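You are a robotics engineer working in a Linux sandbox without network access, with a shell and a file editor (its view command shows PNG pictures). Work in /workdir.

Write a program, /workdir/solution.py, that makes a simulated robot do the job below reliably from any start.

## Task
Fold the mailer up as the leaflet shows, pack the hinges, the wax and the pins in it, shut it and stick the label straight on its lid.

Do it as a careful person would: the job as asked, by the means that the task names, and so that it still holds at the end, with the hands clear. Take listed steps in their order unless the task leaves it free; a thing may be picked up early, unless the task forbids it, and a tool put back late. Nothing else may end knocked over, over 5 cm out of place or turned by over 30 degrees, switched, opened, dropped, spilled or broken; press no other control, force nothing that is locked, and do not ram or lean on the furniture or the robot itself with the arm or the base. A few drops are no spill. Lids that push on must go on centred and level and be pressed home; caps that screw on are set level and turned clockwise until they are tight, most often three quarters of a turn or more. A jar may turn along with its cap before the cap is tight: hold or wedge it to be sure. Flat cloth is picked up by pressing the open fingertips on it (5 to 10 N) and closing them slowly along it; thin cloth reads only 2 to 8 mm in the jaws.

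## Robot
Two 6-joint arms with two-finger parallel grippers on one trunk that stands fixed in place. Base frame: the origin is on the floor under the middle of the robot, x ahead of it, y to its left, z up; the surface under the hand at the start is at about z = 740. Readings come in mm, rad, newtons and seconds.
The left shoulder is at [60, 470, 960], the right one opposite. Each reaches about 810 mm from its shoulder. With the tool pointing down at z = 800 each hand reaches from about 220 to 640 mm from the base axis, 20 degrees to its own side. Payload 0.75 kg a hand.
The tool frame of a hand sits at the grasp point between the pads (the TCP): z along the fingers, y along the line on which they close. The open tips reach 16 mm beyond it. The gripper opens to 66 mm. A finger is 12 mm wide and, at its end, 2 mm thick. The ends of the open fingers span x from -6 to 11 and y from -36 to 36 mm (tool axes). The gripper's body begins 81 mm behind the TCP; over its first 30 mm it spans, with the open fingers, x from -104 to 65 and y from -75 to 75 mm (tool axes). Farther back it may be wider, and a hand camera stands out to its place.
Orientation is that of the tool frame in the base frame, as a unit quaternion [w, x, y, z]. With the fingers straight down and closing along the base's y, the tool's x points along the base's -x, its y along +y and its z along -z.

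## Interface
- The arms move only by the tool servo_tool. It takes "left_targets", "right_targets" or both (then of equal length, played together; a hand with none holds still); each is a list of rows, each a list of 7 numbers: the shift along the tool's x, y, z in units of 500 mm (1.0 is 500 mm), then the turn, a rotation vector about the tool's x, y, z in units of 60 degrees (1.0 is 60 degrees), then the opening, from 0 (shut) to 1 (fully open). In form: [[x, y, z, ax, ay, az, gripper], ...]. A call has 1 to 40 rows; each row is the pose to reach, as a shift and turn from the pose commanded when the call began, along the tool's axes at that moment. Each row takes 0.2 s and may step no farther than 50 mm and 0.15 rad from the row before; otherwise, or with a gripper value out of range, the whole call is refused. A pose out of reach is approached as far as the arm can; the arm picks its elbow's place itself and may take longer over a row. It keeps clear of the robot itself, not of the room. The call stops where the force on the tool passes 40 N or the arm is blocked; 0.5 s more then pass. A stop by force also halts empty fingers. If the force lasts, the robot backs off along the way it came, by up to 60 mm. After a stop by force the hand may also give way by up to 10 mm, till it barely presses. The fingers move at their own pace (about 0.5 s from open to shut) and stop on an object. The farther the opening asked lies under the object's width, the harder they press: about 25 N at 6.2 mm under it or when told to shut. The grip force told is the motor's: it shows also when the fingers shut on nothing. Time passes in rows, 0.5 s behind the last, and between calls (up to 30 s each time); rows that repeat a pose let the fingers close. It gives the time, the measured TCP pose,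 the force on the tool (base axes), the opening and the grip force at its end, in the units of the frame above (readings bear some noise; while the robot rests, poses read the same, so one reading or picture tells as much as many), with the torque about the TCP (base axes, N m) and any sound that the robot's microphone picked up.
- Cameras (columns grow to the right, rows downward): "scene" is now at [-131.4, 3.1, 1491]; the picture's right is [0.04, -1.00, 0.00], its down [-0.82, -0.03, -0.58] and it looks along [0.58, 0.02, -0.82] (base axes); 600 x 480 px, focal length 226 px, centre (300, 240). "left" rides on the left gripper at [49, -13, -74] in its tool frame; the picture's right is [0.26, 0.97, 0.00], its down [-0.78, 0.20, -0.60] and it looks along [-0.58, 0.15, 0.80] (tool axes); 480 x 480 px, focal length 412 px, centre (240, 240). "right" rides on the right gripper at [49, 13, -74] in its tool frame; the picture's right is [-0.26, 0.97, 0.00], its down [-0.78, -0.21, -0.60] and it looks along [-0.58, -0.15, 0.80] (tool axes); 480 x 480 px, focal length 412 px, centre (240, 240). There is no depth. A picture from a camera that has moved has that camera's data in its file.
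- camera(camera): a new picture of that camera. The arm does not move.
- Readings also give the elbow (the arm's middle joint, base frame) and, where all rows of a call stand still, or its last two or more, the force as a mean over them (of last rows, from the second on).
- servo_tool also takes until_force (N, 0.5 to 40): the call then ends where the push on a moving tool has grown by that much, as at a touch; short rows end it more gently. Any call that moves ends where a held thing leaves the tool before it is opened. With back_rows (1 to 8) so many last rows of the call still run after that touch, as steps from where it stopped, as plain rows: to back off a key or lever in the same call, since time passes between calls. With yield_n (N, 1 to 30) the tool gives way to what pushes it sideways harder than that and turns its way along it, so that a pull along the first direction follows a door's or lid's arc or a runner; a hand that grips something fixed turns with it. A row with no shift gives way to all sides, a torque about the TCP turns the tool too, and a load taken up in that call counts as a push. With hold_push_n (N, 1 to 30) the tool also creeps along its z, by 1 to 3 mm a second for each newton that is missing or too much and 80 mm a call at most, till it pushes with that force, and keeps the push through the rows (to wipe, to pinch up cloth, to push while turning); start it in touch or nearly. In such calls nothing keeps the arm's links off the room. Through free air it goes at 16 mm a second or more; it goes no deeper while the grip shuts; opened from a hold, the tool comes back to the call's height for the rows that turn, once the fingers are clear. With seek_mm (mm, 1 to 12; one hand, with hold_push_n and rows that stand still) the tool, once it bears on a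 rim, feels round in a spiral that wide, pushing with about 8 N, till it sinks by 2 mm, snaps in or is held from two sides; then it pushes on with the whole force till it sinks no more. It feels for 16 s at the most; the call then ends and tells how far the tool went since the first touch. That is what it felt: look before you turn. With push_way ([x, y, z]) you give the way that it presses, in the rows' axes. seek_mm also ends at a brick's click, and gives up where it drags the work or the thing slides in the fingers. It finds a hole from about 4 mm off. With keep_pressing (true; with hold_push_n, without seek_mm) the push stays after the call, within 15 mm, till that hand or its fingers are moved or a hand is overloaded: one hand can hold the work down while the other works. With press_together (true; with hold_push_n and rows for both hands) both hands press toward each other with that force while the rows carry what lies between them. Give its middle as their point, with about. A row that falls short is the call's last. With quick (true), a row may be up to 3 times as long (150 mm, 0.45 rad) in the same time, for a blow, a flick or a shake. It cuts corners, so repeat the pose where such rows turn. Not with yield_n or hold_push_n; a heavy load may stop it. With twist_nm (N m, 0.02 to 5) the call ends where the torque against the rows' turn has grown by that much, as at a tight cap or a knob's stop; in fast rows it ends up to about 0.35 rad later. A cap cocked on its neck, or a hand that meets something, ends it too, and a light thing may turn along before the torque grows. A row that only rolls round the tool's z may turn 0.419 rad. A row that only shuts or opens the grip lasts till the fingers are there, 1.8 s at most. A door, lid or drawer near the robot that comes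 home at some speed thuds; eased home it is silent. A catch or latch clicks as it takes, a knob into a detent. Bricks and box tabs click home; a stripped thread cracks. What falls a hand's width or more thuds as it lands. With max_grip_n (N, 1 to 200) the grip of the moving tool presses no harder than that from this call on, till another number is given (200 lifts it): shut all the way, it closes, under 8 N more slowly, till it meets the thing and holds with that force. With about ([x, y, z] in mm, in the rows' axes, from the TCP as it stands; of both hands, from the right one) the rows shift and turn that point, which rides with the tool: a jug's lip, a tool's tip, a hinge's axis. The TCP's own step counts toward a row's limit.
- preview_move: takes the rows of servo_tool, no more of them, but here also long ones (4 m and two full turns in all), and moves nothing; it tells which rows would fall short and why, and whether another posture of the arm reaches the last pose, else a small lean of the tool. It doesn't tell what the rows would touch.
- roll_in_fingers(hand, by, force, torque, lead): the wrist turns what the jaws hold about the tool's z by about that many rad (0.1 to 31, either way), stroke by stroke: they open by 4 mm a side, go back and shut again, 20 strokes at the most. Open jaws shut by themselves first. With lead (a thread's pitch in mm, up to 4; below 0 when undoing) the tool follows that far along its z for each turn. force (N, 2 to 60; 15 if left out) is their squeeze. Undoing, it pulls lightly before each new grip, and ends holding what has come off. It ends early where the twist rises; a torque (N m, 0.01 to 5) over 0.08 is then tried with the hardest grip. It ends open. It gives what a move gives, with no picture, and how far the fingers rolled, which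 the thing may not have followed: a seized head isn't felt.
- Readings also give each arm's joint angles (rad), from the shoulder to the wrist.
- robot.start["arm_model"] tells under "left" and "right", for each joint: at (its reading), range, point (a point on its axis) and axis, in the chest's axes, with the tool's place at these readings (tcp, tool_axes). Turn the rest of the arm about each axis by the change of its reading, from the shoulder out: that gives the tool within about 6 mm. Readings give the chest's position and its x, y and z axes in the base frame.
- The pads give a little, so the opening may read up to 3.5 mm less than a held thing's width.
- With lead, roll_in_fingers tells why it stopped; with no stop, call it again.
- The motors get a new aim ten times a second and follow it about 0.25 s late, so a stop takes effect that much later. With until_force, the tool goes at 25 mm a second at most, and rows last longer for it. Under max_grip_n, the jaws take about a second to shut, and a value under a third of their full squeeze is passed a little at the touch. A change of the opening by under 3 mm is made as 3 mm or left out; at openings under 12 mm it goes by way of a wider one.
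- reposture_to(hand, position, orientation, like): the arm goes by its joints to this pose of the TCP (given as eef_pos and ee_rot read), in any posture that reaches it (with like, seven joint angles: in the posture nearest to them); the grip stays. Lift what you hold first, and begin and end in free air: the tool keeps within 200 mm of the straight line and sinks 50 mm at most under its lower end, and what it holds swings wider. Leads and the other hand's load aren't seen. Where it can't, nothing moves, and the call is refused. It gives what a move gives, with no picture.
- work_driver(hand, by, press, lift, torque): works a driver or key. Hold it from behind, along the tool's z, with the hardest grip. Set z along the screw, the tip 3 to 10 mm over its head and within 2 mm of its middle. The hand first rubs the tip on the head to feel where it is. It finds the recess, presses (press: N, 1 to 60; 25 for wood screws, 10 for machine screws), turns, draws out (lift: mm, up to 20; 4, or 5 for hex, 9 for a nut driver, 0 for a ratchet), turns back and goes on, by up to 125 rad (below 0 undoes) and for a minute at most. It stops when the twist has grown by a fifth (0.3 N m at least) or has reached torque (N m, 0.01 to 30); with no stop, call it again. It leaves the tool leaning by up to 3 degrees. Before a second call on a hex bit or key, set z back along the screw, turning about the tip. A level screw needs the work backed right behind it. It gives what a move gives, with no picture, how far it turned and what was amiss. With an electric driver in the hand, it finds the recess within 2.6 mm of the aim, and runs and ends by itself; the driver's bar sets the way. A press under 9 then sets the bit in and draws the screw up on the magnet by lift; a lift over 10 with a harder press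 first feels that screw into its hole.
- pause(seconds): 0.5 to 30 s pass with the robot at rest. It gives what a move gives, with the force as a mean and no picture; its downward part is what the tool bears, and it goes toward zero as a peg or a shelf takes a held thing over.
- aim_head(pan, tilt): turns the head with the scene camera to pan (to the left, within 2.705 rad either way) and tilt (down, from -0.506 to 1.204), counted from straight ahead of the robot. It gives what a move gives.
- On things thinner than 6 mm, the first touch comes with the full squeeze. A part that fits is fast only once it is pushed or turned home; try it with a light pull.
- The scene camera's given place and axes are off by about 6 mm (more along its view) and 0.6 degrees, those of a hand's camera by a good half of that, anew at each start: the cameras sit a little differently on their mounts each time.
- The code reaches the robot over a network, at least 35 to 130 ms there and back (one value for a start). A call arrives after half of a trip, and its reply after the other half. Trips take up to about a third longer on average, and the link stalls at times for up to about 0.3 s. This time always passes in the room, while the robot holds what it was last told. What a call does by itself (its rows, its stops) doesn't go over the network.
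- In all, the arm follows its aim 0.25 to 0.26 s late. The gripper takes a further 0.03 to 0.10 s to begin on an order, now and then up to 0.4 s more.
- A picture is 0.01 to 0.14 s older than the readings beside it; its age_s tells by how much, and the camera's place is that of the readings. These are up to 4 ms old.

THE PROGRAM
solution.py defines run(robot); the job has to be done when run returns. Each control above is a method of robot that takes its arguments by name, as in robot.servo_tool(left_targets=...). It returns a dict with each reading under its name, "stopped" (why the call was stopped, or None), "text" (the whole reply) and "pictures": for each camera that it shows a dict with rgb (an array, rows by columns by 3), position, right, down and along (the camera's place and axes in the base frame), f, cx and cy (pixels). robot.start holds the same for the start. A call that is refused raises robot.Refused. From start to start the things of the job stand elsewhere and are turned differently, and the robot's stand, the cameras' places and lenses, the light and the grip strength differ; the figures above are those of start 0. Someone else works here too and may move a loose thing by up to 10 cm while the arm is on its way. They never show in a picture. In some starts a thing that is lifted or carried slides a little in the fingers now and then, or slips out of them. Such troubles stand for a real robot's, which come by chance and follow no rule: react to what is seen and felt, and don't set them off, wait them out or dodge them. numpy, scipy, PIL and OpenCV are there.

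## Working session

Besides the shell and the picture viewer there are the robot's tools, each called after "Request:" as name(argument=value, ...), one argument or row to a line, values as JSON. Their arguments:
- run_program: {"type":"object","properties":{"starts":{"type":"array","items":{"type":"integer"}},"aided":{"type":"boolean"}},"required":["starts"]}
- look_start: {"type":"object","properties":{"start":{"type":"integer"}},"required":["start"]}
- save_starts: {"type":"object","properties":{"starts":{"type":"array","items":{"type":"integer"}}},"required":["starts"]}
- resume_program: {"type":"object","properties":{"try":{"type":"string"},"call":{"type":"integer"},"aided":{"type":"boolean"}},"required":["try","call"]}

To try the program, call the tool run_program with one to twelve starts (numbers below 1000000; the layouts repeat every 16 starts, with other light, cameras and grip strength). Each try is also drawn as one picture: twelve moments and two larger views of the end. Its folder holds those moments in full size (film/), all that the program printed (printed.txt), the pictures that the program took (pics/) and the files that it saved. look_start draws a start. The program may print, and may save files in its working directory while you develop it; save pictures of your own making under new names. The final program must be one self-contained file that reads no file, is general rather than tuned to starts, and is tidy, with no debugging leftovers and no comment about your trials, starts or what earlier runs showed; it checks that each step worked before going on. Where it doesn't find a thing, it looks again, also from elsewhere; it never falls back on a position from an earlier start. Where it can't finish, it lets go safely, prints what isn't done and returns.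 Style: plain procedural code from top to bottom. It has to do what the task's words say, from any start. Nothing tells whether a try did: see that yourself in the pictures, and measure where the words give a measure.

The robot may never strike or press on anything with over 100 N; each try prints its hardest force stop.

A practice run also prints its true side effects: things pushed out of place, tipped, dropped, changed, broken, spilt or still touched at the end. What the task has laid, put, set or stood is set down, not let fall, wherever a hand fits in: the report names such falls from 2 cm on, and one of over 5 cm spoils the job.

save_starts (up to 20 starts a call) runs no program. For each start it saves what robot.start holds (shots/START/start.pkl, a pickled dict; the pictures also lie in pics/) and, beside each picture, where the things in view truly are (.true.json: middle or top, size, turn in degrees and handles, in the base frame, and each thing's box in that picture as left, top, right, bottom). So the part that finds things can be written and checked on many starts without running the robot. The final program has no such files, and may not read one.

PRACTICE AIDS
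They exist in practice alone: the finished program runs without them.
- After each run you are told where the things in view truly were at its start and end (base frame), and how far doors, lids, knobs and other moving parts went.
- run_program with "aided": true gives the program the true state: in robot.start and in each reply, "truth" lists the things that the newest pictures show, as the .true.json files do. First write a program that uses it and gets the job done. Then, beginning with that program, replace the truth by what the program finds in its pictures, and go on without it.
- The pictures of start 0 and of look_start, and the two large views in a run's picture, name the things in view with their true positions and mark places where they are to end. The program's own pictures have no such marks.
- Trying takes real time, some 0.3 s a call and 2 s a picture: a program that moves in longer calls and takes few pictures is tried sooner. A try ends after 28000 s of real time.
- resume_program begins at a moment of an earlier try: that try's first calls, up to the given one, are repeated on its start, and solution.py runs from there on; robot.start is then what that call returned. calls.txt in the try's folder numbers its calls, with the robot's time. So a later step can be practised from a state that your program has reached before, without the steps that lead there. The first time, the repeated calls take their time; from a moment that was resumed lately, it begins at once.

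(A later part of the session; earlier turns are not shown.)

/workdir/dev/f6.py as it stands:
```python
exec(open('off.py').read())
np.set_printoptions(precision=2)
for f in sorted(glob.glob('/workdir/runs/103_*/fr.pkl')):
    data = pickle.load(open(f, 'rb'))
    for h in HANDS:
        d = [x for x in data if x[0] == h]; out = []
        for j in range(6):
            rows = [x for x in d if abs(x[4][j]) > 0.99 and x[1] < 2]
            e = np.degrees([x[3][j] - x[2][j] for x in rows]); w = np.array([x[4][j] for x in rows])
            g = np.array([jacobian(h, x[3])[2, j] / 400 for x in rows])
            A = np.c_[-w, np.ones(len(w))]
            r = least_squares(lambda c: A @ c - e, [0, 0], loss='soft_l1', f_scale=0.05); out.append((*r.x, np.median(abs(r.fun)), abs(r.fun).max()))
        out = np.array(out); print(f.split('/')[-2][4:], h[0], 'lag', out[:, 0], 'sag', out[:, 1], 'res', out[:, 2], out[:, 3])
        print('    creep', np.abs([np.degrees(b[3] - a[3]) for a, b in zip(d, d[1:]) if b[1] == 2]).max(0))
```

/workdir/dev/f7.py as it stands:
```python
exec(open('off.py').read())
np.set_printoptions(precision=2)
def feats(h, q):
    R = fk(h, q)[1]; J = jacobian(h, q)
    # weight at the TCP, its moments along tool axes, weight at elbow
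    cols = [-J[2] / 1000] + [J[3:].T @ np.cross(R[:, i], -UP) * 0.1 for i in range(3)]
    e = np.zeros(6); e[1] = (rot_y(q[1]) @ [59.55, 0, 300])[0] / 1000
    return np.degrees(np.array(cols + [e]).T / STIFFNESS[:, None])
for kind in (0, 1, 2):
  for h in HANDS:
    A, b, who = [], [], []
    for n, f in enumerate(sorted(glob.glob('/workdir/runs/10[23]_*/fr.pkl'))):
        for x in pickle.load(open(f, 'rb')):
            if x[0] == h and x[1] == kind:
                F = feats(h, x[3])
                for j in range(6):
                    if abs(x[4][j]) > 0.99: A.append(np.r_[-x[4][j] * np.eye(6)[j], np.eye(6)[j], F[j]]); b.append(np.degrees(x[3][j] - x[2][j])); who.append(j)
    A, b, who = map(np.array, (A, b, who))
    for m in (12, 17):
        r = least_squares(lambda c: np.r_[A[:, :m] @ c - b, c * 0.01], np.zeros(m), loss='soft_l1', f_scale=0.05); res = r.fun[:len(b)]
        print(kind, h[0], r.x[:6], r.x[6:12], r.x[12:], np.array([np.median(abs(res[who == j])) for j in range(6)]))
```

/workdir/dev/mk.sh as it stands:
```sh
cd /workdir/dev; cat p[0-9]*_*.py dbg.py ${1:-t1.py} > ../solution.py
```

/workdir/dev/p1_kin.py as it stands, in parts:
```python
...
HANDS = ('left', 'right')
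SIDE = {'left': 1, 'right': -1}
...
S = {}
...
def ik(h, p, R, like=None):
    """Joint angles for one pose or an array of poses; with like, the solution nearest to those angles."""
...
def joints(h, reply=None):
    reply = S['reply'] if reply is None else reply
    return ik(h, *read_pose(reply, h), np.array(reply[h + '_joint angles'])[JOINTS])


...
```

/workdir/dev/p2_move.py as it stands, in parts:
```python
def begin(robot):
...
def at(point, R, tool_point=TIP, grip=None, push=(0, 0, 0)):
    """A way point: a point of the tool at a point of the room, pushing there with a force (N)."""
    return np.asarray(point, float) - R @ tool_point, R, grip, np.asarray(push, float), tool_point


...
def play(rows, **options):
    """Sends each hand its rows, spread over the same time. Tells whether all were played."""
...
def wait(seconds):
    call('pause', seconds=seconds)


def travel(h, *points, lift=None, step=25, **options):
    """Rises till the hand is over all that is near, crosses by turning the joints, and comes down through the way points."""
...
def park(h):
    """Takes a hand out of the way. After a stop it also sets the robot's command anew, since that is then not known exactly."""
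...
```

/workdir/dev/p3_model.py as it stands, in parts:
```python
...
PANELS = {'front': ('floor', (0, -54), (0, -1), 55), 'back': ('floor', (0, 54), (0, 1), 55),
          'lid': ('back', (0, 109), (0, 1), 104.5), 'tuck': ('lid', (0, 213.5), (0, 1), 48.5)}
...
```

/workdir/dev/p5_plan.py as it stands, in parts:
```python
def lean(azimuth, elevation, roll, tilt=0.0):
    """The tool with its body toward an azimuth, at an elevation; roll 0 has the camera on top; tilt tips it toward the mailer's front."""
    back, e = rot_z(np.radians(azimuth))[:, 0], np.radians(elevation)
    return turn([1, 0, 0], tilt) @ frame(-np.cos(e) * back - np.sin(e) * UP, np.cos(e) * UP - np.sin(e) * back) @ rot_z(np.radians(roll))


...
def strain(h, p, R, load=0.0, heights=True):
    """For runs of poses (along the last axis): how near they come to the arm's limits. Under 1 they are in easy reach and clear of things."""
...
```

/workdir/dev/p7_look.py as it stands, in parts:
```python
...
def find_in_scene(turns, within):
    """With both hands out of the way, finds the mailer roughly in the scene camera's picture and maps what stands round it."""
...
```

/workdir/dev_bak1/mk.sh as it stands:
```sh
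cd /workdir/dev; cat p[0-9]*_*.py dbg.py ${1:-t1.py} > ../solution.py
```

Request:
run_program(
  starts=[7],
  aided=true,
)

```text
start 7: the program ran to its end; ended at 253 s after 68 calls; force stops 1, the hardest at 44 N; side effects: none; picture: runs/105_start7/film.png
truly, at the start (base frame, mm): mailer middle [365.0, 29.0, 741.0], turned -107.0 degrees; hinges middle [320.0, 397.0, 753.0], turned -41.0 degrees; mailer inside top [369.0, 28.0, 743.0], turned -107.0 degrees; wax middle [482.0, 465.0, 750.0], turned -83.0 degrees; pins middle [619.0, 186.0, 752.0], turned 80.0 degrees; label middle [417.0, -301.0, 815.0], turned -75.0 degrees; mailer left inner wall middle [420.0, 207.0, 741.0], turned to 0.0 degrees (shut 90.0, open 0.0); mailer left wall top middle [411.0, 179.0, 741.0], turned to 0.0 degrees (shut 90.0, open 0.0); mailer left front ear middle [324.0, 166.0, 741.0], turned to -0.0 degrees (shut 90.0, open 0.0); mailer left outer wall middle [402.0, 149.0, 741.0], turned to -0.0 degrees (shut 90.0, open 0.0); mailer right front ear middle [253.0, -61.0, 741.0], turned to -0.0 degrees (shut 90.0, open 0.0); mailer right outer wall middle [327.0, -92.0, 741.0], turned to -0.0 degrees (shut 90.0, open 0.0); mailer front wall middle [287.0, 53.0, 741.0], turned to 0.0 degrees (shut 90.0, open 0.0); mailer right wall top middle [318.0, -121.0, 741.0], turned to 0.0 degrees (shut 90.0, open 0.0); mailer left back ear middle [477.0, 118.0, 741.0], turned to 0.0 degrees (shut 90.0, open 0.0); mailer right inner wall middle [309.0, -150.0, 741.0], turned to 0.0 degrees (shut 90.0, open 0.0)
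truly, at the end (base frame, mm): mailer middle [367.0, 22.0, 741.0], turned -107.0 degrees; hinges middle [320.0, 397.0, 753.0], turned -41.0 degrees; mailer inside top [370.0, 21.0, 743.0], turned -107.0 degrees; wax middle [482.0, 465.0, 750.0], turned -83.0 degrees; pins middle [619.0, 186.0, 752.0], turned 80.0 degrees; label middle [417.0, -301.0, 815.0], turned -75.0 degrees; mailer right front ear middle [255.0, -67.0, 742.0], turned to 0.0 degrees (shut 90.0, open 0.0); mailer front wall middle [289.0, 46.0, 742.0], turned to 0.0 degrees (shut 90.0, open 0.0); mailer right outer wall middle [329.0, -98.0, 742.0], turned to 0.0 degrees (shut 90.0, open 0.0); mailer right wall top middle [320.0, -128.0, 742.0], turned to -0.0 degrees (shut 90.0, open 0.0); mailer right inner wall middle [311.0, -157.0, 742.0], turned to -0.0 degrees (shut 90.0, open 0.0); mailer right back ear middle [408.0, -115.0, 742.0], turned to 0.0 degrees (shut 90.0, open 0.0); mailer left front ear middle [325.0, 159.0, 742.0], turned to 0.0 degrees (shut 90.0, open 0.0); mailer left outer wall middle [404.0, 142.0, 742.0], turned to 0.1 degrees (shut 90.0, open 0.0); mailer left wall top middle [413.0, 172.0, 742.0], turned to 0.0 degrees (shut 90.0, open 0.0); mailer right lid wing middle [490.0, -129.0, 742.0], turned to 0.0 degrees (shut 90.0, open 0.0)
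truly, parts that move: mailer left inner wall turns from 90 (shut) to 0 (open) degrees: 0 at the start, 0 to 0 on the way, 0 at the end; mailer left wall top turns from 90 (shut) to 0 (open) degrees: 0 at the start, 0 to 0 on the way, 0 at the end; mailer left front ear turns from 90 (shut) to 0 (open) degrees: -0 at the start, -0 to -0 on the way, 0 at the end; mailer left outer wall turns from 90 (shut) to 0 (open) degrees: -0 at the start, -0 to 0.1 on the way, 0.1 at the end; mailer right front ear turns from 90 (shut) to 0 (open) degrees: -0 at the start, -0 to -0 on the way, 0 at the end; mailer right outer wall turns from 90 (shut) to 0 (open) degrees: -0 at the start, -0 to -0 on the way, 0 at the end; mailer front wall turns from 90 (shut) to 0 (open) degrees: 0 at the start, 0 to 0 on the way, 0 at the end; mailer right wall top turns from 90 (shut) to 0 (open) degrees: 0 at the start, 0 to 0 on the way, -0 at the end
```

```bash
cd /workdir; cat runs/105_start7/log.txt | cut -c1-330
```

```text
  10  fresh [ 0.5  0.6 -0.9  0.2 -0.2 -0. ] [0.5 0.9 2.1 0.3 0.1 0.1] [-0.   0.5  1.2 -3.3 -0.8  1.3] [1.3 2.5 1.5 1.9 1.6 2.1]
  11  t: 45.5 left_eef_pos: [302.7, 480.1, 1072.0] left_ee_rot: [- [ 2.7  0.1 -4. ] .091, 0.016, 1.688, -0.077] right_elbow: [-71.2, -459.0, 1236.1] chest position: [0.1, 0.0, 959.9] chest axes: [[1.0, 0.0001, 0.0], [-0.0001, 1.0, 0.0], [0.0, 0.0, 1.0]] head pan, tilt: [-0.026, 0.86]
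  18  far rep [-1.9  2.3 -8.6  0.9  0.8 -0. ] [0.9 1.5 1.5 0.2 0.1 0.1] [-0.1  6.4  4.8  1.9  0.3 -1.7] [1.8 2.  3.3 2.5 1.8 2.3]
  23  ! stopped in row 7 (left hand): the force on the tool passed its limit at 44 N (the readings are from after the stop); the commanded pose is now the measured one []
  23  BACK_OUT t=47
  33  after stop [-1.9  0.5  0.2  0.  -0.1  0.1] [0.9 1.1 1.7 0.4 0.1 0.1] [ 2.1 -3.   4.2 -1.9 -0.4  4.1] [1.4 1.9 1.1 2.  2.1 0.5]
  34  t: 124.0 left_eef_pos: [302.0, 480.1, 1072.4] left_ee_rot: [ [ 2.   0.1 -3.6] ow: [-72.0, -459.1, 1235.9] chest position: [0.1, 0.0, 959.9] chest axes: [[1.0, 0.0001, 0.0], [-0.0001, 1.0, 0.0], [0.0, 0.0, 1.0]] head pan, tilt: [-0.026, 0.86] stops so far: 1, the hardest at 44 N
  41  far rep [-1.9  2.5 -9.4  0.9  0.7  0. ] [0.8 1.7 2.1 0.4 0.1 0.1] [ 0.2  6.5  6.8  0.1 -1.6  1.1] [0.9 1.7 3.1 2.  2.  2.3]
  42  t: 153.1 left_eef_pos: [398.5, 104.7, 869.0] left_ee_rot: [- [-1.5  4.7 -7. ] ght_elbow: [-72.0, -459.1, 1235.9] chest position: [0.1, 0.0, 959.9] chest axes: [[1.0, 0.0, 0.0], [0.0, 1.0, 0.0], [0.0, 0.0, 1.0]] head pan, tilt: [-0.026, 0.86] stops so far: 1, the hardest at 44 N
  48  far rep [-2.1  2.4 -9.8  0.9  0.8  0. ] [0.8 1.7 2.4 0.3 0.1 0.2] [-0.   6.8  6.6  1.  -1.6  0.6] [1.4 2.5 3.  2.2 1.3 2.7]
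  50  ! stopped in row 3 (left hand): the force on the tool changed by as much as was asked; the commanded pose now lies on the row's line, as far along as the tool got []
  50  BACK_OUT t=108
  60  after touch [-1.8  1.2 -0.1 -0.  -0.1 -0.1] [0.6 1.3 2.1 0.3 0.2 0.2] [ 0.9 -3.8  6.2 -1.7 -2.3  1.9] [1.7 3.2 3.2 4.  1.9 3.2]
  61  t: 225.2 left_eef_pos: [302.2, 479.8, 1072.6] left_ee_rot: [ [ 2.2 -0.2 -3.4] ow: [-72.0, -459.1, 1235.9] chest position: [0.1, 0.0, 959.9] chest axes: [[1.0, 0.0001, 0.0], [-0.0001, 1.0, 0.0], [0.0, 0.0, 1.0]] head pan, tilt: [-0.026, 0.86] stops so far: 1, the hardest at 44 N
  68  far rep [-2.7  1.8 -9.2  0.9  0.7 -0.1] [0.8 1.4 2.1 0.2 0.1 0.1] [ 1.3  6.7  5.7  0.3 -0.4  0.5] [1.3 2.1 3.4 1.9 1.9 2. ]
```

```bash
cd /workdir/dev; grep -n "unsure" p*.py | cut -c1-170; grep -c reposture ../runs/103_start7/calls.txt ../runs/104_start7/calls.txt; grep -n -B3 -A12 "def halted\|def park" ../dev_bak1/p2_move.py | grep -i -e sag -e unsure
```

```text
p2_move.py:3:    S.update(robot=robot, reply=robot.start, cal={'scene': np.zeros(6)}, places=[], clicks=0, unsure=set(), trained=[], items={}, green={},
p2_move.py:92:        S['unsure'].add(h)
p2_move.py:155:    if h in S['unsure']:
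p2_move.py:159:        S['unsure'].remove(h)
../runs/103_start7/calls.txt:0
../runs/104_start7/calls.txt:5
92-        S['unsure'].add(h)
152-    if h in S['unsure']:
153-        S['unsure'].remove(h)
```

```bash
cd /workdir/dev; sed -i "s/unsure=set(), /unsure=set(HANDS), /" p2_move.py; cat > t1.py <<'E'
def run(robot):
    begin(robot); S['box'] = dict({panel: 0.0 for panel in PANELS}, x=400.0, y=0.0, yaw=0.0)
    find_in_scene(180, 400); data = []
    for h in HANDS:
        S['box'].update(x=400., y=60. * SIDE[h])
        R = np.array([lean(*x) for x in S['dice'].uniform((-180, 25, -180), (180, 90, 180), (3000, 3))]); p = S['dice'].uniform((250, -60, 900), (560, 450, 960), (3000, 3)) * [1, SIDE[h], 1]
        ok = strain(h, p[:, None], R[:, None]) < 0.9; p, R = p[ok], R[ok]
        for k in range(18):
            travel(h, at(p[k], R[k], np.zeros(3), 1))
            data.append((h, 0, ik(h, *S['sent'][h], S['aim'][h]), joints(h), S['way'][h], S['reply'][h + '_force'], S['aim'][h]))
            for j in range(2):
                d = S['dice'].normal(size=6) * 0.04
                play({h: [(S['aim'][h] + d * t, 1.0, np.zeros(3), np.zeros(6)) for t in (0.33, 0.67, 1)]})
                data.append((h, 1, ik(h, *S['sent'][h], S['aim'][h]), joints(h), S['way'][h], S['reply'][h + '_force'], S['aim'][h]))
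            if k % 3 == 0:
                wait(1); data.append((h, 2, ik(h, *S['sent'][h], S['aim'][h]), joints(h), S['way'][h], S['reply'][h + '_force'], S['aim'][h]))
        park(h)
    pickle.dump(data, open('fr.pkl', 'wb'))
E
sh mk.sh; sed -i 's/103_/106_/' f6.py; sed -i 's/10\[23\]_/106_/; s/for kind in (0, 1, 2)/for kind in (0, 1)/' f7.py
```

```text
(no output)
```

Request:
run_program(
  starts=[0,13,3],
  aided=true,
)

```text
start 0: the program ran to its end; ended at 414 s after 138 calls; force stops 0; side effects: none; picture: runs/106_start0/film.png
truly, at the start (base frame, mm): mailer middle [345.0, 48.0, 741.0], turned -8.0 degrees; hinges middle [341.0, 455.0, 753.0], turned 104.0 degrees; mailer inside top [345.0, 52.0, 743.0], turned -8.0 degrees; wax middle [566.0, 404.0, 750.0], turned 119.0 degrees; pins middle [239.0, 336.0, 752.0], turned 27.0 degrees; label middle [502.0, -200.0, 815.0], turned -127.0 degrees; mailer front wall middle [333.0, -33.0, 741.0], turned to 0.0 degrees (shut 90.0, open 0.0); mailer left front ear middle [216.0, -14.0, 741.0], turned to -0.0 degrees (shut 90.0, open 0.0); mailer left outer wall middle [220.0, 66.0, 741.0], turned to -0.0 degrees (shut 90.0, open 0.0); mailer tuck flap middle [380.0, 283.0, 741.0], turned to -0.0 degrees (shut 90.0, open 0.0); mailer right front ear middle [450.0, -49.0, 741.0], turned to -0.0 degrees (shut 90.0, open 0.0); mailer back wall middle [357.0, 128.0, 741.0], turned to -0.0 degrees (shut 90.0, open 0.0); mailer left back ear middle [239.0, 144.0, 741.0], turned to 0.0 degrees (shut 90.0, open 0.0); mailer right outer wall middle [469.0, 29.0, 741.0], turned to -0.0 degrees (shut 90.0, open 0.0); mailer lid middle [368.0, 207.0, 741.0], turned to -0.0 degrees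 (shut 90.0, open 0.0); mailer left lid wing middle [263.0, 224.0, 741.0], turned to 0.0 degrees (shut 90.0, open 0.0)
truly, at the end (base frame, mm): mailer middle [345.0, 48.0, 741.0], turned -8.0 degrees; hinges middle [341.0, 455.0, 753.0], turned 104.0 degrees; mailer inside top [345.0, 52.0, 743.0], turned -8.0 degrees; wax middle [566.0, 404.0, 750.0], turned 119.0 degrees; pins middle [239.0, 336.0, 752.0], turned 27.0 degrees; label middle [502.0, -200.0, 815.0], turned -127.0 degrees; mailer tuck flap middle [380.0, 283.0, 741.0], turned to -0.0 degrees (shut 90.0, open 0.0); mailer left lid wing middle [263.0, 224.0, 741.0], turned to 0.0 degrees (shut 90.0, open 0.0)
truly, parts that move: mailer front wall turns from 90 (shut) to 0 (open) degrees: 0 at the start, 0 to 0 on the way, 0 at the end; mailer left front ear turns from 90 (shut) to 0 (open) degrees: -0 at the start, -0 to -0 on the way, -0 at the end; mailer left outer wall turns from 90 (shut) to 0 (open) degrees: -0 at the start, -0 to -0 on the way, -0 at the end; mailer tuck flap turns from 90 (shut) to 0 (open) degrees: -0 at the start, -0 to -0 on the way, -0 at the end; mailer right front ear turns from 90 (shut) to 0 (open) degrees: -0 at the start, -0 to -0 on the way, -0 at the end; mailer back wall turns from 90 (shut) to 0 (open) degrees: -0 at the start, -0 to -0 on the way, -0 at the end; mailer left back ear turns from 90 (shut) to 0 (open) degrees: 0 at the start, 0 to 0 on the way, 0 at the end; mailer right outer wall turns from 90 (shut) to 0 (open) degrees: -0 at the start, -0 to -0 on the way, -0 at the end

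start 13: the program ran to its end; ended at 407 s after 138 calls; force stops 0; side effects: none; picture: runs/106_start13/film.png
truly, at the start (base frame, mm): mailer middle [341.0, 107.0, 741.0], turned -65.0 degrees; hinges middle [354.0, 450.0, 753.0], turned 46.0 degrees; mailer inside top [345.0, 109.0, 743.0], turned -65.0 degrees; wax middle [355.0, 365.0, 750.0], turned 8.0 degrees; pins middle [569.0, 394.0, 752.0], turned -27.0 degrees; label middle [341.0, -252.0, 815.0], turned -78.0 degrees; mailer right front ear middle [318.0, -34.0, 741.0], turned to -0.0 degrees (shut 90.0, open 0.0); mailer front wall middle [267.0, 73.0, 741.0], turned to 0.0 degrees (shut 90.0, open 0.0); mailer right outer wall middle [394.0, -7.0, 741.0], turned to -0.0 degrees (shut 90.0, open 0.0); mailer right wall top middle [407.0, -35.0, 741.0], turned to 0.0 degrees (shut 90.0, open 0.0); mailer right inner wall middle [419.0, -63.0, 741.0], turned to 0.0 degrees (shut 90.0, open 0.0); mailer left back ear middle [364.0, 248.0, 741.0], turned to 0.0 degrees (shut 90.0, open 0.0); mailer left inner wall middle [263.0, 277.0, 741.0], turned to 0.0 degrees (shut 90.0, open 0.0); mailer left wall top middle [275.0, 250.0, 741.0], turned to 0.0 degrees (shut 90.0, open 0.0); mailer left lid wing middle [444.0, 272.0, 741.0], turned to 0.0 degrees (shut 90.0, open 0.0); mailer left outer wall middle [288.0, 222.0, 741.0], turned to -0.0 degrees (shut 90.0, open 0.0)
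truly, at the end (base frame, mm): mailer middle [341.0, 107.0, 741.0], turned -65.0 degrees; hinges middle [354.0, 450.0, 753.0], turned 46.0 degrees; mailer inside top [345.0, 109.0, 743.0], turned -65.0 degrees; wax middle [355.0, 365.0, 750.0], turned 8.0 degrees; pins middle [569.0, 394.0, 752.0], turned -27.0 degrees; label middle [341.0, -252.0, 815.0], turned -78.0 degrees; mailer left inner wall middle [263.0, 277.0, 741.0], turned to 0.0 degrees (shut 90.0, open 0.0); mailer left wall top middle [275.0, 250.0, 741.0], turned to 0.0 degrees (shut 90.0, open 0.0); label feeder middle [388.0, -242.0, 777.0], turned -78.0 degrees; mailer left outer wall middle [288.0, 222.0, 741.0], turned to -0.0 degrees (shut 90.0, open 0.0); mailer left back ear middle [364.0, 248.0, 741.0], turned to 0.0 degrees (shut 90.0, open 0.0); cubby divider middle [380.0, -759.0, 778.0], turned 0.0 degrees; mailer left front ear middle [219.0, 181.0, 741.0], turned to -0.0 degrees (shut 90.0, open 0.0); mailer left lid wing middle [444.0, 272.0, 741.0], turned to 0.0 degrees (shut 90.0, open 0.0)
truly, parts that move: mailer right front ear turns from 90 (shut) to 0 (open) degrees: -0 at the start, -0 to -0 on the way, -0 at the end; mailer front wall turns from 90 (shut) to 0 (open) degrees: 0 at the start, 0 to 0 on the way, 0 at the end; mailer right outer wall turns from 90 (shut) to 0 (open) degrees: -0 at the start, -0 to -0 on the way, -0 at the end; mailer right wall top turns from 90 (shut) to 0 (open) degrees: 0 at the start, 0 to 0 on the way, 0 at the end; mailer right inner wall turns from 90 (shut) to 0 (open) degrees: 0 at the start, 0 to 0 on the way, 0 at the end; mailer left back ear turns from 90 (shut) to 0 (open) degrees: 0 at the start, 0 to 0 on the way, 0 at the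 end; mailer left inner wall turns from 90 (shut) to 0 (open) degrees: 0 at the start, 0 to 0 on the way, 0 at the end; mailer left wall top turns from 90 (shut) to 0 (open) degrees: 0 at the start, 0 to 0 on the way, 0 at the end

start 3: the program ran to its end; ended at 402 s after 137 calls; force stops 0; side effects: none; picture: runs/106_start3/film.png
truly, at the start (base frame, mm): mailer middle [448.0, 137.0, 741.0], turned 110.0 degrees; hinges middle [301.0, 553.0, 753.0], turned 128.0 degrees; mailer inside top [444.0, 136.0, 743.0], turned 110.0 degrees; wax middle [636.0, 245.0, 750.0], turned -154.0 degrees; pins middle [385.0, 406.0, 752.0], turned -34.0 degrees; label middle [379.0, -279.0, 815.0], turned -61.0 degrees; mailer left lid wing middle [332.0, -18.0, 741.0], turned to 0.0 degrees (shut 90.0, open 0.0); mailer tuck flap middle [224.0, 57.0, 741.0], turned to -0.0 degrees (shut 90.0, open 0.0); mailer lid middle [296.0, 83.0, 741.0], turned to -0.0 degrees (shut 90.0, open 0.0); mailer left back ear middle [413.0, -1.0, 741.0], turned to 0.0 degrees (shut 90.0, open 0.0); mailer back wall middle [371.0, 110.0, 741.0], turned to -0.0 degrees (shut 90.0, open 0.0); mailer right lid wing middle [259.0, 183.0, 741.0], turned to 0.0 degrees (shut 90.0, open 0.0); mailer left outer wall middle [491.0, 19.0, 741.0], turned to -0.0 degrees (shut 90.0, open 0.0); mailer left wall top middle [501.0, -10.0, 741.0], turned to 0.0 degrees (shut 90.0, open 0.0); mailer left inner wall middle [511.0, -39.0, 741.0], turned to 0.0 degrees (shut 90.0, open 0.0); mailer right back ear middle [333.0, 222.0, 741.0], turned to 0.0 degrees (shut 90.0, open 0.0)
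truly, at the end (base frame, mm): mailer middle [448.0, 137.0, 741.0], turned 110.0 degrees; hinges middle [301.0, 553.0, 753.0], turned 128.0 degrees; mailer inside top [444.0, 136.0, 743.0], turned 110.0 degrees; wax middle [636.0, 245.0, 750.0], turned -154.0 degrees; pins middle [385.0, 406.0, 752.0], turned -34.0 degrees; label middle [379.0, -279.0, 815.0], turned -61.0 degrees; mailer right inner wall middle [385.0, 313.0, 741.0], turned to 0.0 degrees (shut 90.0, open 0.0); mailer right wall top middle [395.0, 285.0, 741.0], turned to 0.0 degrees (shut 90.0, open 0.0); label feeder middle [421.0, -255.0, 777.0], turned -61.0 degrees; mailer right back ear middle [333.0, 222.0, 741.0], turned to 0.0 degrees (shut 90.0, open 0.0); mailer right outer wall middle [405.0, 256.0, 741.0], turned to -0.0 degrees (shut 90.0, open 0.0); mailer right lid wing middle [259.0, 183.0, 741.0], turned to 0.0 degrees (shut 90.0, open 0.0)
truly, parts that move: mailer left lid wing turns from 90 (shut) to 0 (open) degrees: 0 at the start, 0 to 0 on the way, 0 at the end; mailer tuck flap turns from 90 (shut) to 0 (open) degrees: -0 at the start, -0 to -0 on the way, -0 at the end; mailer lid turns from 90 (shut) to 0 (open) degrees: -0 at the start, -0 to -0 on the way, -0 at the end; mailer left back ear turns from 90 (shut) to 0 (open) degrees: 0 at the start, 0 to 0 on the way, 0 at the end; mailer back wall turns from 90 (shut) to 0 (open) degrees: -0 at the start, -0 to -0 on the way, -0 at the end; mailer right lid wing turns from 90 (shut) to 0 (open) degrees: 0 at the start, 0 to 0 on the way, 0 at the end; mailer left outer wall turns from 90 (shut) to 0 (open) degrees: -0 at the start, -0 to -0 on the way, -0 at the end; mailer left wall top turns from 90 (shut) to 0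 (open) degrees: 0 at the start, 0 to 0 on the way, 0 at the end
```

```bash
cd /workdir/dev; python f6.py | grep -v creep; python f7.py
```

```text
start0 l lag [0.13 0.71 0.48 0.22 0.19 0.2 ] sag [ 0.07  1.02  0.46  0.   -0.08  0.06] res [0.09 0.19 0.17 0.17 0.14 0.15] [0.38 1.01 0.63 0.87 0.48 0.91]
start0 r lag [0.12 0.64 0.42 0.27 0.11 0.14] sag [ 0.02  0.77  0.45 -0.09 -0.02 -0.01] res [0.06 0.25 0.14 0.13 0.09 0.17] [0.4  0.85 0.74 0.49 0.51 0.57]
start13 l lag [0.14 0.65 0.52 0.2  0.16 0.2 ] sag [ 0.05  1.04  0.42  0.02 -0.13  0.01] res [0.05 0.17 0.13 0.15 0.15 0.14] [0.2  0.94 0.38 0.44 0.44 0.72]
start13 r lag [0.15 0.67 0.36 0.16 0.17 0.15] sag [ 0.01  0.8   0.42 -0.09  0.01 -0.01] res [0.05 0.27 0.09 0.17 0.13 0.11] [0.27 0.94 0.57 0.52 0.42 0.64]
start3 l lag [0.16 0.75 0.4  0.15 0.23 0.11] sag [ 0.04  1.04  0.43  0.06 -0.1  -0.01] res [0.08 0.13 0.14 0.17 0.14 0.15] [0.31 0.99 0.58 1.39 0.44 1.26]
start3 r lag [0.13 0.69 0.44 0.2  0.15 0.18] sag [ 0.03  0.82  0.48 -0.03 -0.03 -0.01] res [0.08 0.27 0.13 0.11 0.11 0.09] [0.32 0.9  0.74 0.61 0.52 0.63]
0 l [0.13 0.66 0.4  0.2  0.14 0.2 ] [ 0.06  1.02  0.43  0.05 -0.08  0.02] [] [0.06 0.11 0.16 0.16 0.13 0.16]
0 l [0.13 0.76 0.39 0.16 0.14 0.2 ] [ 0.06  0.18  0.25  0.02 -0.04  0.  ] [ 2.63 -0.31 -0.07 -4.33 15.34] [0.06 0.09 0.15 0.12 0.14 0.12]
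0 r [0.09 0.49 0.39 0.22 0.17 0.17] [ 0.04  0.74  0.38 -0.07  0.05 -0.01] [] [0.08 0.18 0.13 0.14 0.13 0.13]
0 r [0.09 0.7  0.38 0.09 0.15 0.15] [ 0.04  0.24  0.26  0.02  0.09 -0.  ] [ 1.94 -0.16  0.01 -2.44 13.28] [0.08 0.13 0.13 0.08 0.1  0.13]
1 l [0.15 0.74 0.49 0.19 0.21 0.16] [ 0.05  1.04  0.44  0.01 -0.12  0.04] [] [0.08 0.19 0.14 0.17 0.13 0.15]
1 l [0.15 0.77 0.49 0.17 0.2  0.16] [ 0.05  0.3   0.11 -0.02 -0.09  0.03] [ 4.75 -0.08  0.01 -8.52  8.18] [0.08 0.11 0.14 0.12 0.13 0.16]
1 r [0.15 0.84 0.42 0.21 0.14 0.16] [ 0.01  0.91  0.49 -0.06 -0.03 -0.01] [] [0.06 0.22 0.11 0.16 0.1  0.11]
1 r [0.15 0.71 0.42 0.19 0.14 0.15] [ 0.01  0.3   0.29 -0.04 -0.01 -0.  ] [ 2.95 -0.13  0.02 -5.   10.64] [0.06 0.16 0.11 0.09 0.1  0.11]
```

```bash
cd /workdir; wc -l dev/p*.py dev/dbg.py; cat dev/p1_kin.py dev/p2_move.py
```

```text
  138 dev/p1_kin.py
  174 dev/p2_move.py
   75 dev/p3_model.py
  271 dev/p4_see.py
  120 dev/p5_plan.py
  243 dev/p6_jobs.py
  113 dev/p7_look.py
  355 dev/p8_fold.py
  218 dev/p91_label.py
   33 dev/p99_run.py
  132 dev/p9_pack.py
  115 dev/dbg.py
 1987 total
import numpy as np
import cv2
from scipy.ndimage import map_coordinates
from scipy.optimize import least_squares
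from scipy.spatial import cKDTree
from scipy.spatial.transform import Rotation as Rot

HANDS = ('left', 'right')
SIDE = {'left': 1, 'right': -1}
TABLE = 740.0
UP = np.array([0.0, 0.0, 1.0])
DOWN = np.diag([-1.0, 1.0, -1.0])
JOINTS = [0, 1, 3, 4, 5, 6]
STIFFNESS = np.array([50.0, 265.0, 227.0, 14.0, 40.0, 10.0])
TIP = np.array([2.0, 0.0, 16.0])
BODY = np.array([(x, y, z) for xs, ys, zs in (((-18, 25), (-76, 76), (-100, -76)), ((62,), (-25, 25), (-92, -74)), ((-108,), (-28, 0, 28), (-138, -98)), ((-25, 29), (-58, 58), (-48,)))
                 for x in xs for y in ys for z in zs], float)
S = {}


class Failed(Exception):
    pass


class Bumped(Exception):
    pass


def unit(v):
    v = np.asarray(v, float)
    return v / np.linalg.norm(v)


def expm(v):
    return cv2.Rodrigues(np.asarray(v, float))[0]


def logm(R):
    return Rot.from_matrix(R).as_rotvec()


def turn(axis, degrees):
    return expm(unit(axis) * np.radians(degrees))


def rot_y(a):
    c, s, R = np.cos(a), np.sin(a), np.zeros(np.shape(a) + (3, 3))
    R[..., 1, 1], R[..., 0, 0], R[..., 2, 2], R[..., 0, 2], R[..., 2, 0] = 1, c, c, s, -s
    return R


def rot_z(a):
    c, s, R = np.cos(a), np.sin(a), np.zeros(np.shape(a) + (3, 3))
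    R[..., 2, 2], R[..., 0, 0], R[..., 1, 1], R[..., 1, 0], R[..., 0, 1] = 1, c, c, s, -s
    return R


def wrap(a, period=2 * np.pi):
    return (a + period / 2) % period - period / 2


def frame(z, x_hint):
    z = unit(z)
    x = unit(np.asarray(x_hint, float) - z * np.dot(x_hint, z))
    return np.array([x, np.cross(z, x), z]).T


def shoulder(h):
    return np.array([60.0, 470.0 * SIDE[h], 960.0])


def fk(h, q):
    s = -SIDE[h]
    upper = rot_z(s * q[0]) @ rot_y(q[1])
    fore = upper @ rot_y(q[2])
    R = fore @ rot_z(s * q[3]) @ rot_y(q[4]) @ rot_z(s * q[5])
    return shoulder(h) + upper @ [59.55, 0, 300] + 300 * fore[:, 2] + 200 * R[:, 2], R


def ik(h, p, R, like=None):
    """Joint angles for one pose or an array of poses; with like, the solution nearest to those angles."""
    s = -SIDE[h]
    x, y, z = np.moveaxis(p - 200 * R[..., 2] - shoulder(h), -1, 0)
    upper, crank = np.hypot(59.55, 300), np.arctan2(59.55, 300)
    bend = np.arccos(np.clip((x * x + y * y + z * z - upper ** 2 - 300 ** 2) / (600 * upper), -1, 1))
    waist = np.arctan2(y, x)
    lean = np.arctan2(np.hypot(x, y), z) - np.arctan2(300 * np.sin(bend), upper + 300 * np.cos(bend)) - crank
    W = (rot_z(waist) @ rot_y(lean + bend + crank)).swapaxes(-1, -2) @ R
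    a, b, c = np.arctan2(W[..., 1, 2], W[..., 0, 2]), np.arccos(np.clip(W[..., 2, 2], -1, 1)), np.arctan2(W[..., 2, 1], -W[..., 2, 0])
    q = np.stack([s * waist, lean, bend + crank, s * a, b, s * c], -1)
    if like is None:
        return q
    both = [q, q * [1, 1, 1, 1, -1, 1] + [0, 0, 0, np.pi, 0, np.pi]]
    return min((like + wrap(x - like) for x in both), key=lambda x: np.abs(x - like).sum())


def true_fk(h, q, cal=None):
    """The tool's real pose at these joint readings; cal holds joint zeros, shoulder and camera mount errors."""
    cal = S['cal'][h] if cal is None else cal
    p, R = fk(h, q + cal[:6])
    B = expm(cal[9:12])
    return B @ (p - shoulder(h)) + shoulder(h) + cal[6:9], B @ R


def true_ik(h, p, R, like=None):
    cal = S['cal'][h]
    B = expm(cal[9:12])
    near = None if like is None else like + cal[:6]
    return ik(h, B.T @ (p - shoulder(h) - cal[6:9]) + shoulder(h), B.T @ R, near) - cal[:6]


def read_pose(reply, h):
    w, x, y, z = reply[h + '_ee_rot']
    return np.array(reply[h + '_eef_pos'], float), Rot.from_quat([x, y, z, w]).as_matrix()


def joints(h, reply=None):
    reply = S['reply'] if reply is None else reply
    return ik(h, *read_pose(reply, h), np.array(reply[h + '_joint angles'])[JOINTS])


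def where(h, point=TIP):
    p, R = true_fk(h, joints(h))
    return p + R @ point


def jacobian(h, q, point=np.zeros(3)):
    """How a point of the tool moves (mm) and the tool turns for each joint's radian."""
    s = -SIDE[h]
    upper = rot_z(s * q[0]) @ rot_y(q[1])
    fore = upper @ rot_y(q[2])
    rolled = fore @ rot_z(s * q[3])
    p, R = fk(h, q)
    elbow, wrist = shoulder(h) + upper @ [59.55, 0, 300], p - 200 * R[:, 2]
    axes = np.array([s * UP, upper[:, 1], upper[:, 1], s * fore[:, 2], rolled[:, 1], s * R[:, 2]])
    pivots = np.array([shoulder(h), shoulder(h), elbow, wrist, wrist, wrist])
    return np.vstack([np.cross(axes, p + R @ point - pivots).T, axes.T])


def begin(robot):
    S.update(robot=robot, reply=robot.start, cal={'scene': np.zeros(6)}, places=[], clicks=0, unsure=set(HANDS), trained=[], items={}, green={},
             dice=np.random.default_rng(1), sent={}, aim={}, grip={}, push={}, way={}, sag={}, lag={}, mount={})
    for h in HANDS:
        p, R = read_pose(robot.start, h)
        pic = robot.start['pictures'][h]
        S['cal'][h] = np.zeros(18)
        S['sent'][h] = (p, R)
        S['aim'][h] = joints(h)
        S['grip'][h] = 1.0
        S['push'][h] = np.zeros(3)
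        S['way'][h] = np.zeros(6)
        S['sag'][h] = np.radians([0, 0.35, -0.05, 0, 0.1, 0])
        S['lag'][h] = np.radians([0.1, 0.8, 0.5, 0.15, 0.28, 0.15])
        S['mount'][h] = (R.T @ (pic['position'] - p), R.T @ pic_axes(pic))


def call(tool, **arguments):
    """Uses one of the robot's controls, keeps its readings, and counts the clicks that were heard."""
    S['reply'] = getattr(S['robot'], tool)(**arguments)
    S['clicks'] += S['reply']['text'].count('click')
    return S['reply']


def pic_axes(pic):
    return Rot.from_matrix(np.array([pic['right'], pic['down'], pic['along']]).T).as_matrix()


def aimed(h):
    return true_fk(h, S['aim'][h])


def at(point, R, tool_point=TIP, grip=None, push=(0, 0, 0)):
    """A way point: a point of the tool at a point of the room, pushing there with a force (N)."""
    return np.asarray(point, float) - R @ tool_point, R, grip, np.asarray(push, float), tool_point


def trace(h, points, step, after=None):
    """Rows of joint angles, opening and extra deflection along straight lines through the way points."""
    q, grip, push = after[:3] if after else (S['aim'][h], S['grip'][h], S['push'][h])
    p, R = true_fk(h, q)
    rows = []
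    for p1, R1, grip1, push1, tool_point in points:
        spin = logm(R.T @ R1)
        a, b = p + R @ tool_point, p1 + R1 @ tool_point
        n = int(np.ceil(max(1, np.linalg.norm(b - a) / step, np.linalg.norm(spin) / min(0.11, step / 120), np.linalg.norm(push1 - push) / 4)))
        grip = grip if grip1 is None else grip1
        for t in np.arange(1, n + 1) / n:
            Rt, force = R @ expm(spin * t), push + (push1 - push) * t
            q = true_ik(h, a + (b - a) * t - Rt @ tool_point, Rt, q)
            rows.append((q, grip, force, jacobian(h, q, tool_point)[:3].T @ force / 1000 / STIFFNESS))
        p, R, push = p1, R1, push1
    return rows


def lead(h, rows):
    """Poses to command for the rows, leading each joint by the lag that its friction causes."""
    (p0, R0), q0, way, steps = S['sent'][h], S['aim'][h], S['way'][h], []
    for (q, grip, force, deflection), (next_q, *_) in zip(rows, rows[1:] + rows[-1:]):
        way = np.clip(way + ((next_q - q0) / np.radians(0.02) if force.any() else (q - q0) / np.radians(0.06)), -1, 1)
        p, R = fk(h, q + way * S['lag'][h] - S['sag'][h] + deflection)
        spin = logm(R0.T @ R)
        n = int(max(np.linalg.norm(p - p0) / 48, np.linalg.norm(spin) / 0.145)) + 1
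        steps += [(p0 + (p - p0) * t, R0 @ expm(spin * t), float(grip)) for t in np.arange(1, n + 1) / n]
        p0, R0, q0 = p, R, q
    S['aim'][h], S['way'][h], S['grip'][h], S['push'][h] = q, way, grip, force
    return steps


def play(rows, **options):
    """Sends each hand its rows, spread over the same time. Tells whether all were played."""
    steps = {h: lead(h, rows[h]) for h in rows}
    count = max(map(len, steps.values()))
    for first in range(0, count, 40):
        targets = {}
        for h in steps:
            (p0, R0), part = S['sent'][h], [steps[h][k * len(steps[h]) // count] for k in range(first, min(first + 40, count))]
            targets[h + '_targets'] = [[*map(float, R0.T @ (p - p0) / 500), *map(float, logm(R0.T @ R) / np.radians(60)), grip] for p, R, grip in part]
            S['sent'][h] = part[-1][:2]
        reply = call('servo_tool', **targets, **options)
        if reply['stopped'] or 'short by' in reply['text']:
            return halted(rows, reply)
    return True


def halted(moving, reply):
    """After a stop the hands' commands are their measured poses. A touch that was asked for is no bump."""
    for h in HANDS if reply['stopped'] else moving:
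        if h in moving or h in reply['stopped']:
            S['sent'][h], S['aim'][h], S['push'][h] = read_pose(reply, h), joints(h), np.zeros(3)
        S['unsure'].add(h)
    if 'limit' in (reply['stopped'] or '') or 'blocked' in (reply['stopped'] or ''):
        raise Bumped(reply['stopped'])
    return False


def together(points, step=9):
    return play({h: trace(h, points[h], step) for h in points})


def move(h, *points, step=25, **options):
    return play({h: trace(h, points, step)}, **options)


def settle(h, tolerance=0.8, tries=3):
    """In free air: steers the joints on to their aim."""
    goal, sag = S['aim'][h], S['sag'][h]
    for k in range(tries):
        q = joints(h)
        if np.linalg.norm(fk(h, goal)[0] - fk(h, q)[0]) < tolerance:
            break
        short = np.sign(goal - q) == np.sign(S['way'][h])
        S['sag'][h] = S['sag'][h] + np.clip(q - goal, -0.02, 0.02) * short
        S['aim'][h] = q
        play({h: [(goal, S['grip'][h], np.zeros(3), np.zeros(6))]})
    S['sag'][h] = sag


def jaws(h, width, force=200):
    """Only opens or shuts the grip, and gives the opening that it comes to."""
    S['grip'][h] = width / 66
    return call('servo_tool', **{h + '_targets': [[0, 0, 0, 0, 0, 0, width / 66]]}, max_grip_n=force)[h + '_gripper_width']


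def wait(seconds):
    call('pause', seconds=seconds)


def travel(h, *points, lift=None, step=25, **options):
    """Rises till the hand is over all that is near, crosses by turning the joints, and comes down through the way points."""
    height = max(rims(S['box'])[0][:, 2].max() + 25, TABLE + 110)
    lift = lift or (lambda p, R: height - (p + np.vstack([BODY, TIP]) @ R.T)[:, 2].min())

    def lifted(p, R):
        return p + UP * max(lift(p, R), 0), R

    q0, q1 = true_ik(h, *lifted(*aimed(h)), S['aim'][h]), true_ik(h, *lifted(*points[0][:2]))
    n = int(np.ceil(max(1, np.abs(q1 - q0) @ [14, 12, 10, 8, 8, 7.5] * 0.75, np.abs(q1 - q0).max() * 9)))
    middles = np.linspace(q0, q1, n + 1)
    poses = [true_fk(h, q) for q in middles]
    lifts = np.array([lift(p, R) for p, R in poses])
    lifts = np.maximum((lifts - 12 * np.maximum(np.abs(np.arange(n + 1)[:, None] - np.arange(n + 1)) - 1, 0)).max(1), 0)
    rows = trace(h, [at(poses[0][0] + lifts[0] * UP, poses[0][1], np.zeros(3))], 30)
    grip = S['grip'][h] if points[0][2] is None else points[0][2]
    rows += [(true_ik(h, p + up * UP, R, q), grip, np.zeros(3), np.zeros(6)) for q, (p, R), up in zip(middles[1:], poses[1:], lifts[1:])]
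    return play({h: rows + trace(h, points, step, rows[-1])}, **options)


def park(h):
    """Takes a hand out of the way. After a stop it also sets the robot's command anew, since that is then not known exactly."""
    home = at([230, 480 * SIDE[h], 1060], DOWN, grip=1)
    if np.linalg.norm(aimed(h)[0] - home[0]) > 25:
        travel(h, home)
    if h in S['unsure']:
        p, R = fk(h, S['aim'][h])
        call('reposture_to', hand=h, position=p.tolist(), orientation=np.roll(Rot.from_matrix(R).as_quat(), 1).tolist(), like=np.insert(S['aim'][h], 2, 0).tolist())
        S['sent'][h] = p, R
        S['unsure'].remove(h)


def back_out():
    """Both hands let go, draw back the way they point, and park."""
    for h in sorted(HANDS, key=lambda hand: -where(hand)[2]):
        for _ in range(3):
            try:
                p, R = true_fk(h, joints(h))
                if p[2] < TABLE + 220:
                    jaws(h, min(S['reply'][h + '_gripper_width'] + 12, 66))
                    move(h, at(p - 3 * R[:, 2], R, np.zeros(3)), at(p - 60 * R[:, 2] + 20 * UP, R, np.zeros(3)), step=12)
                park(h)
                break
            except (Bumped, S['robot'].Refused):
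                pass
```

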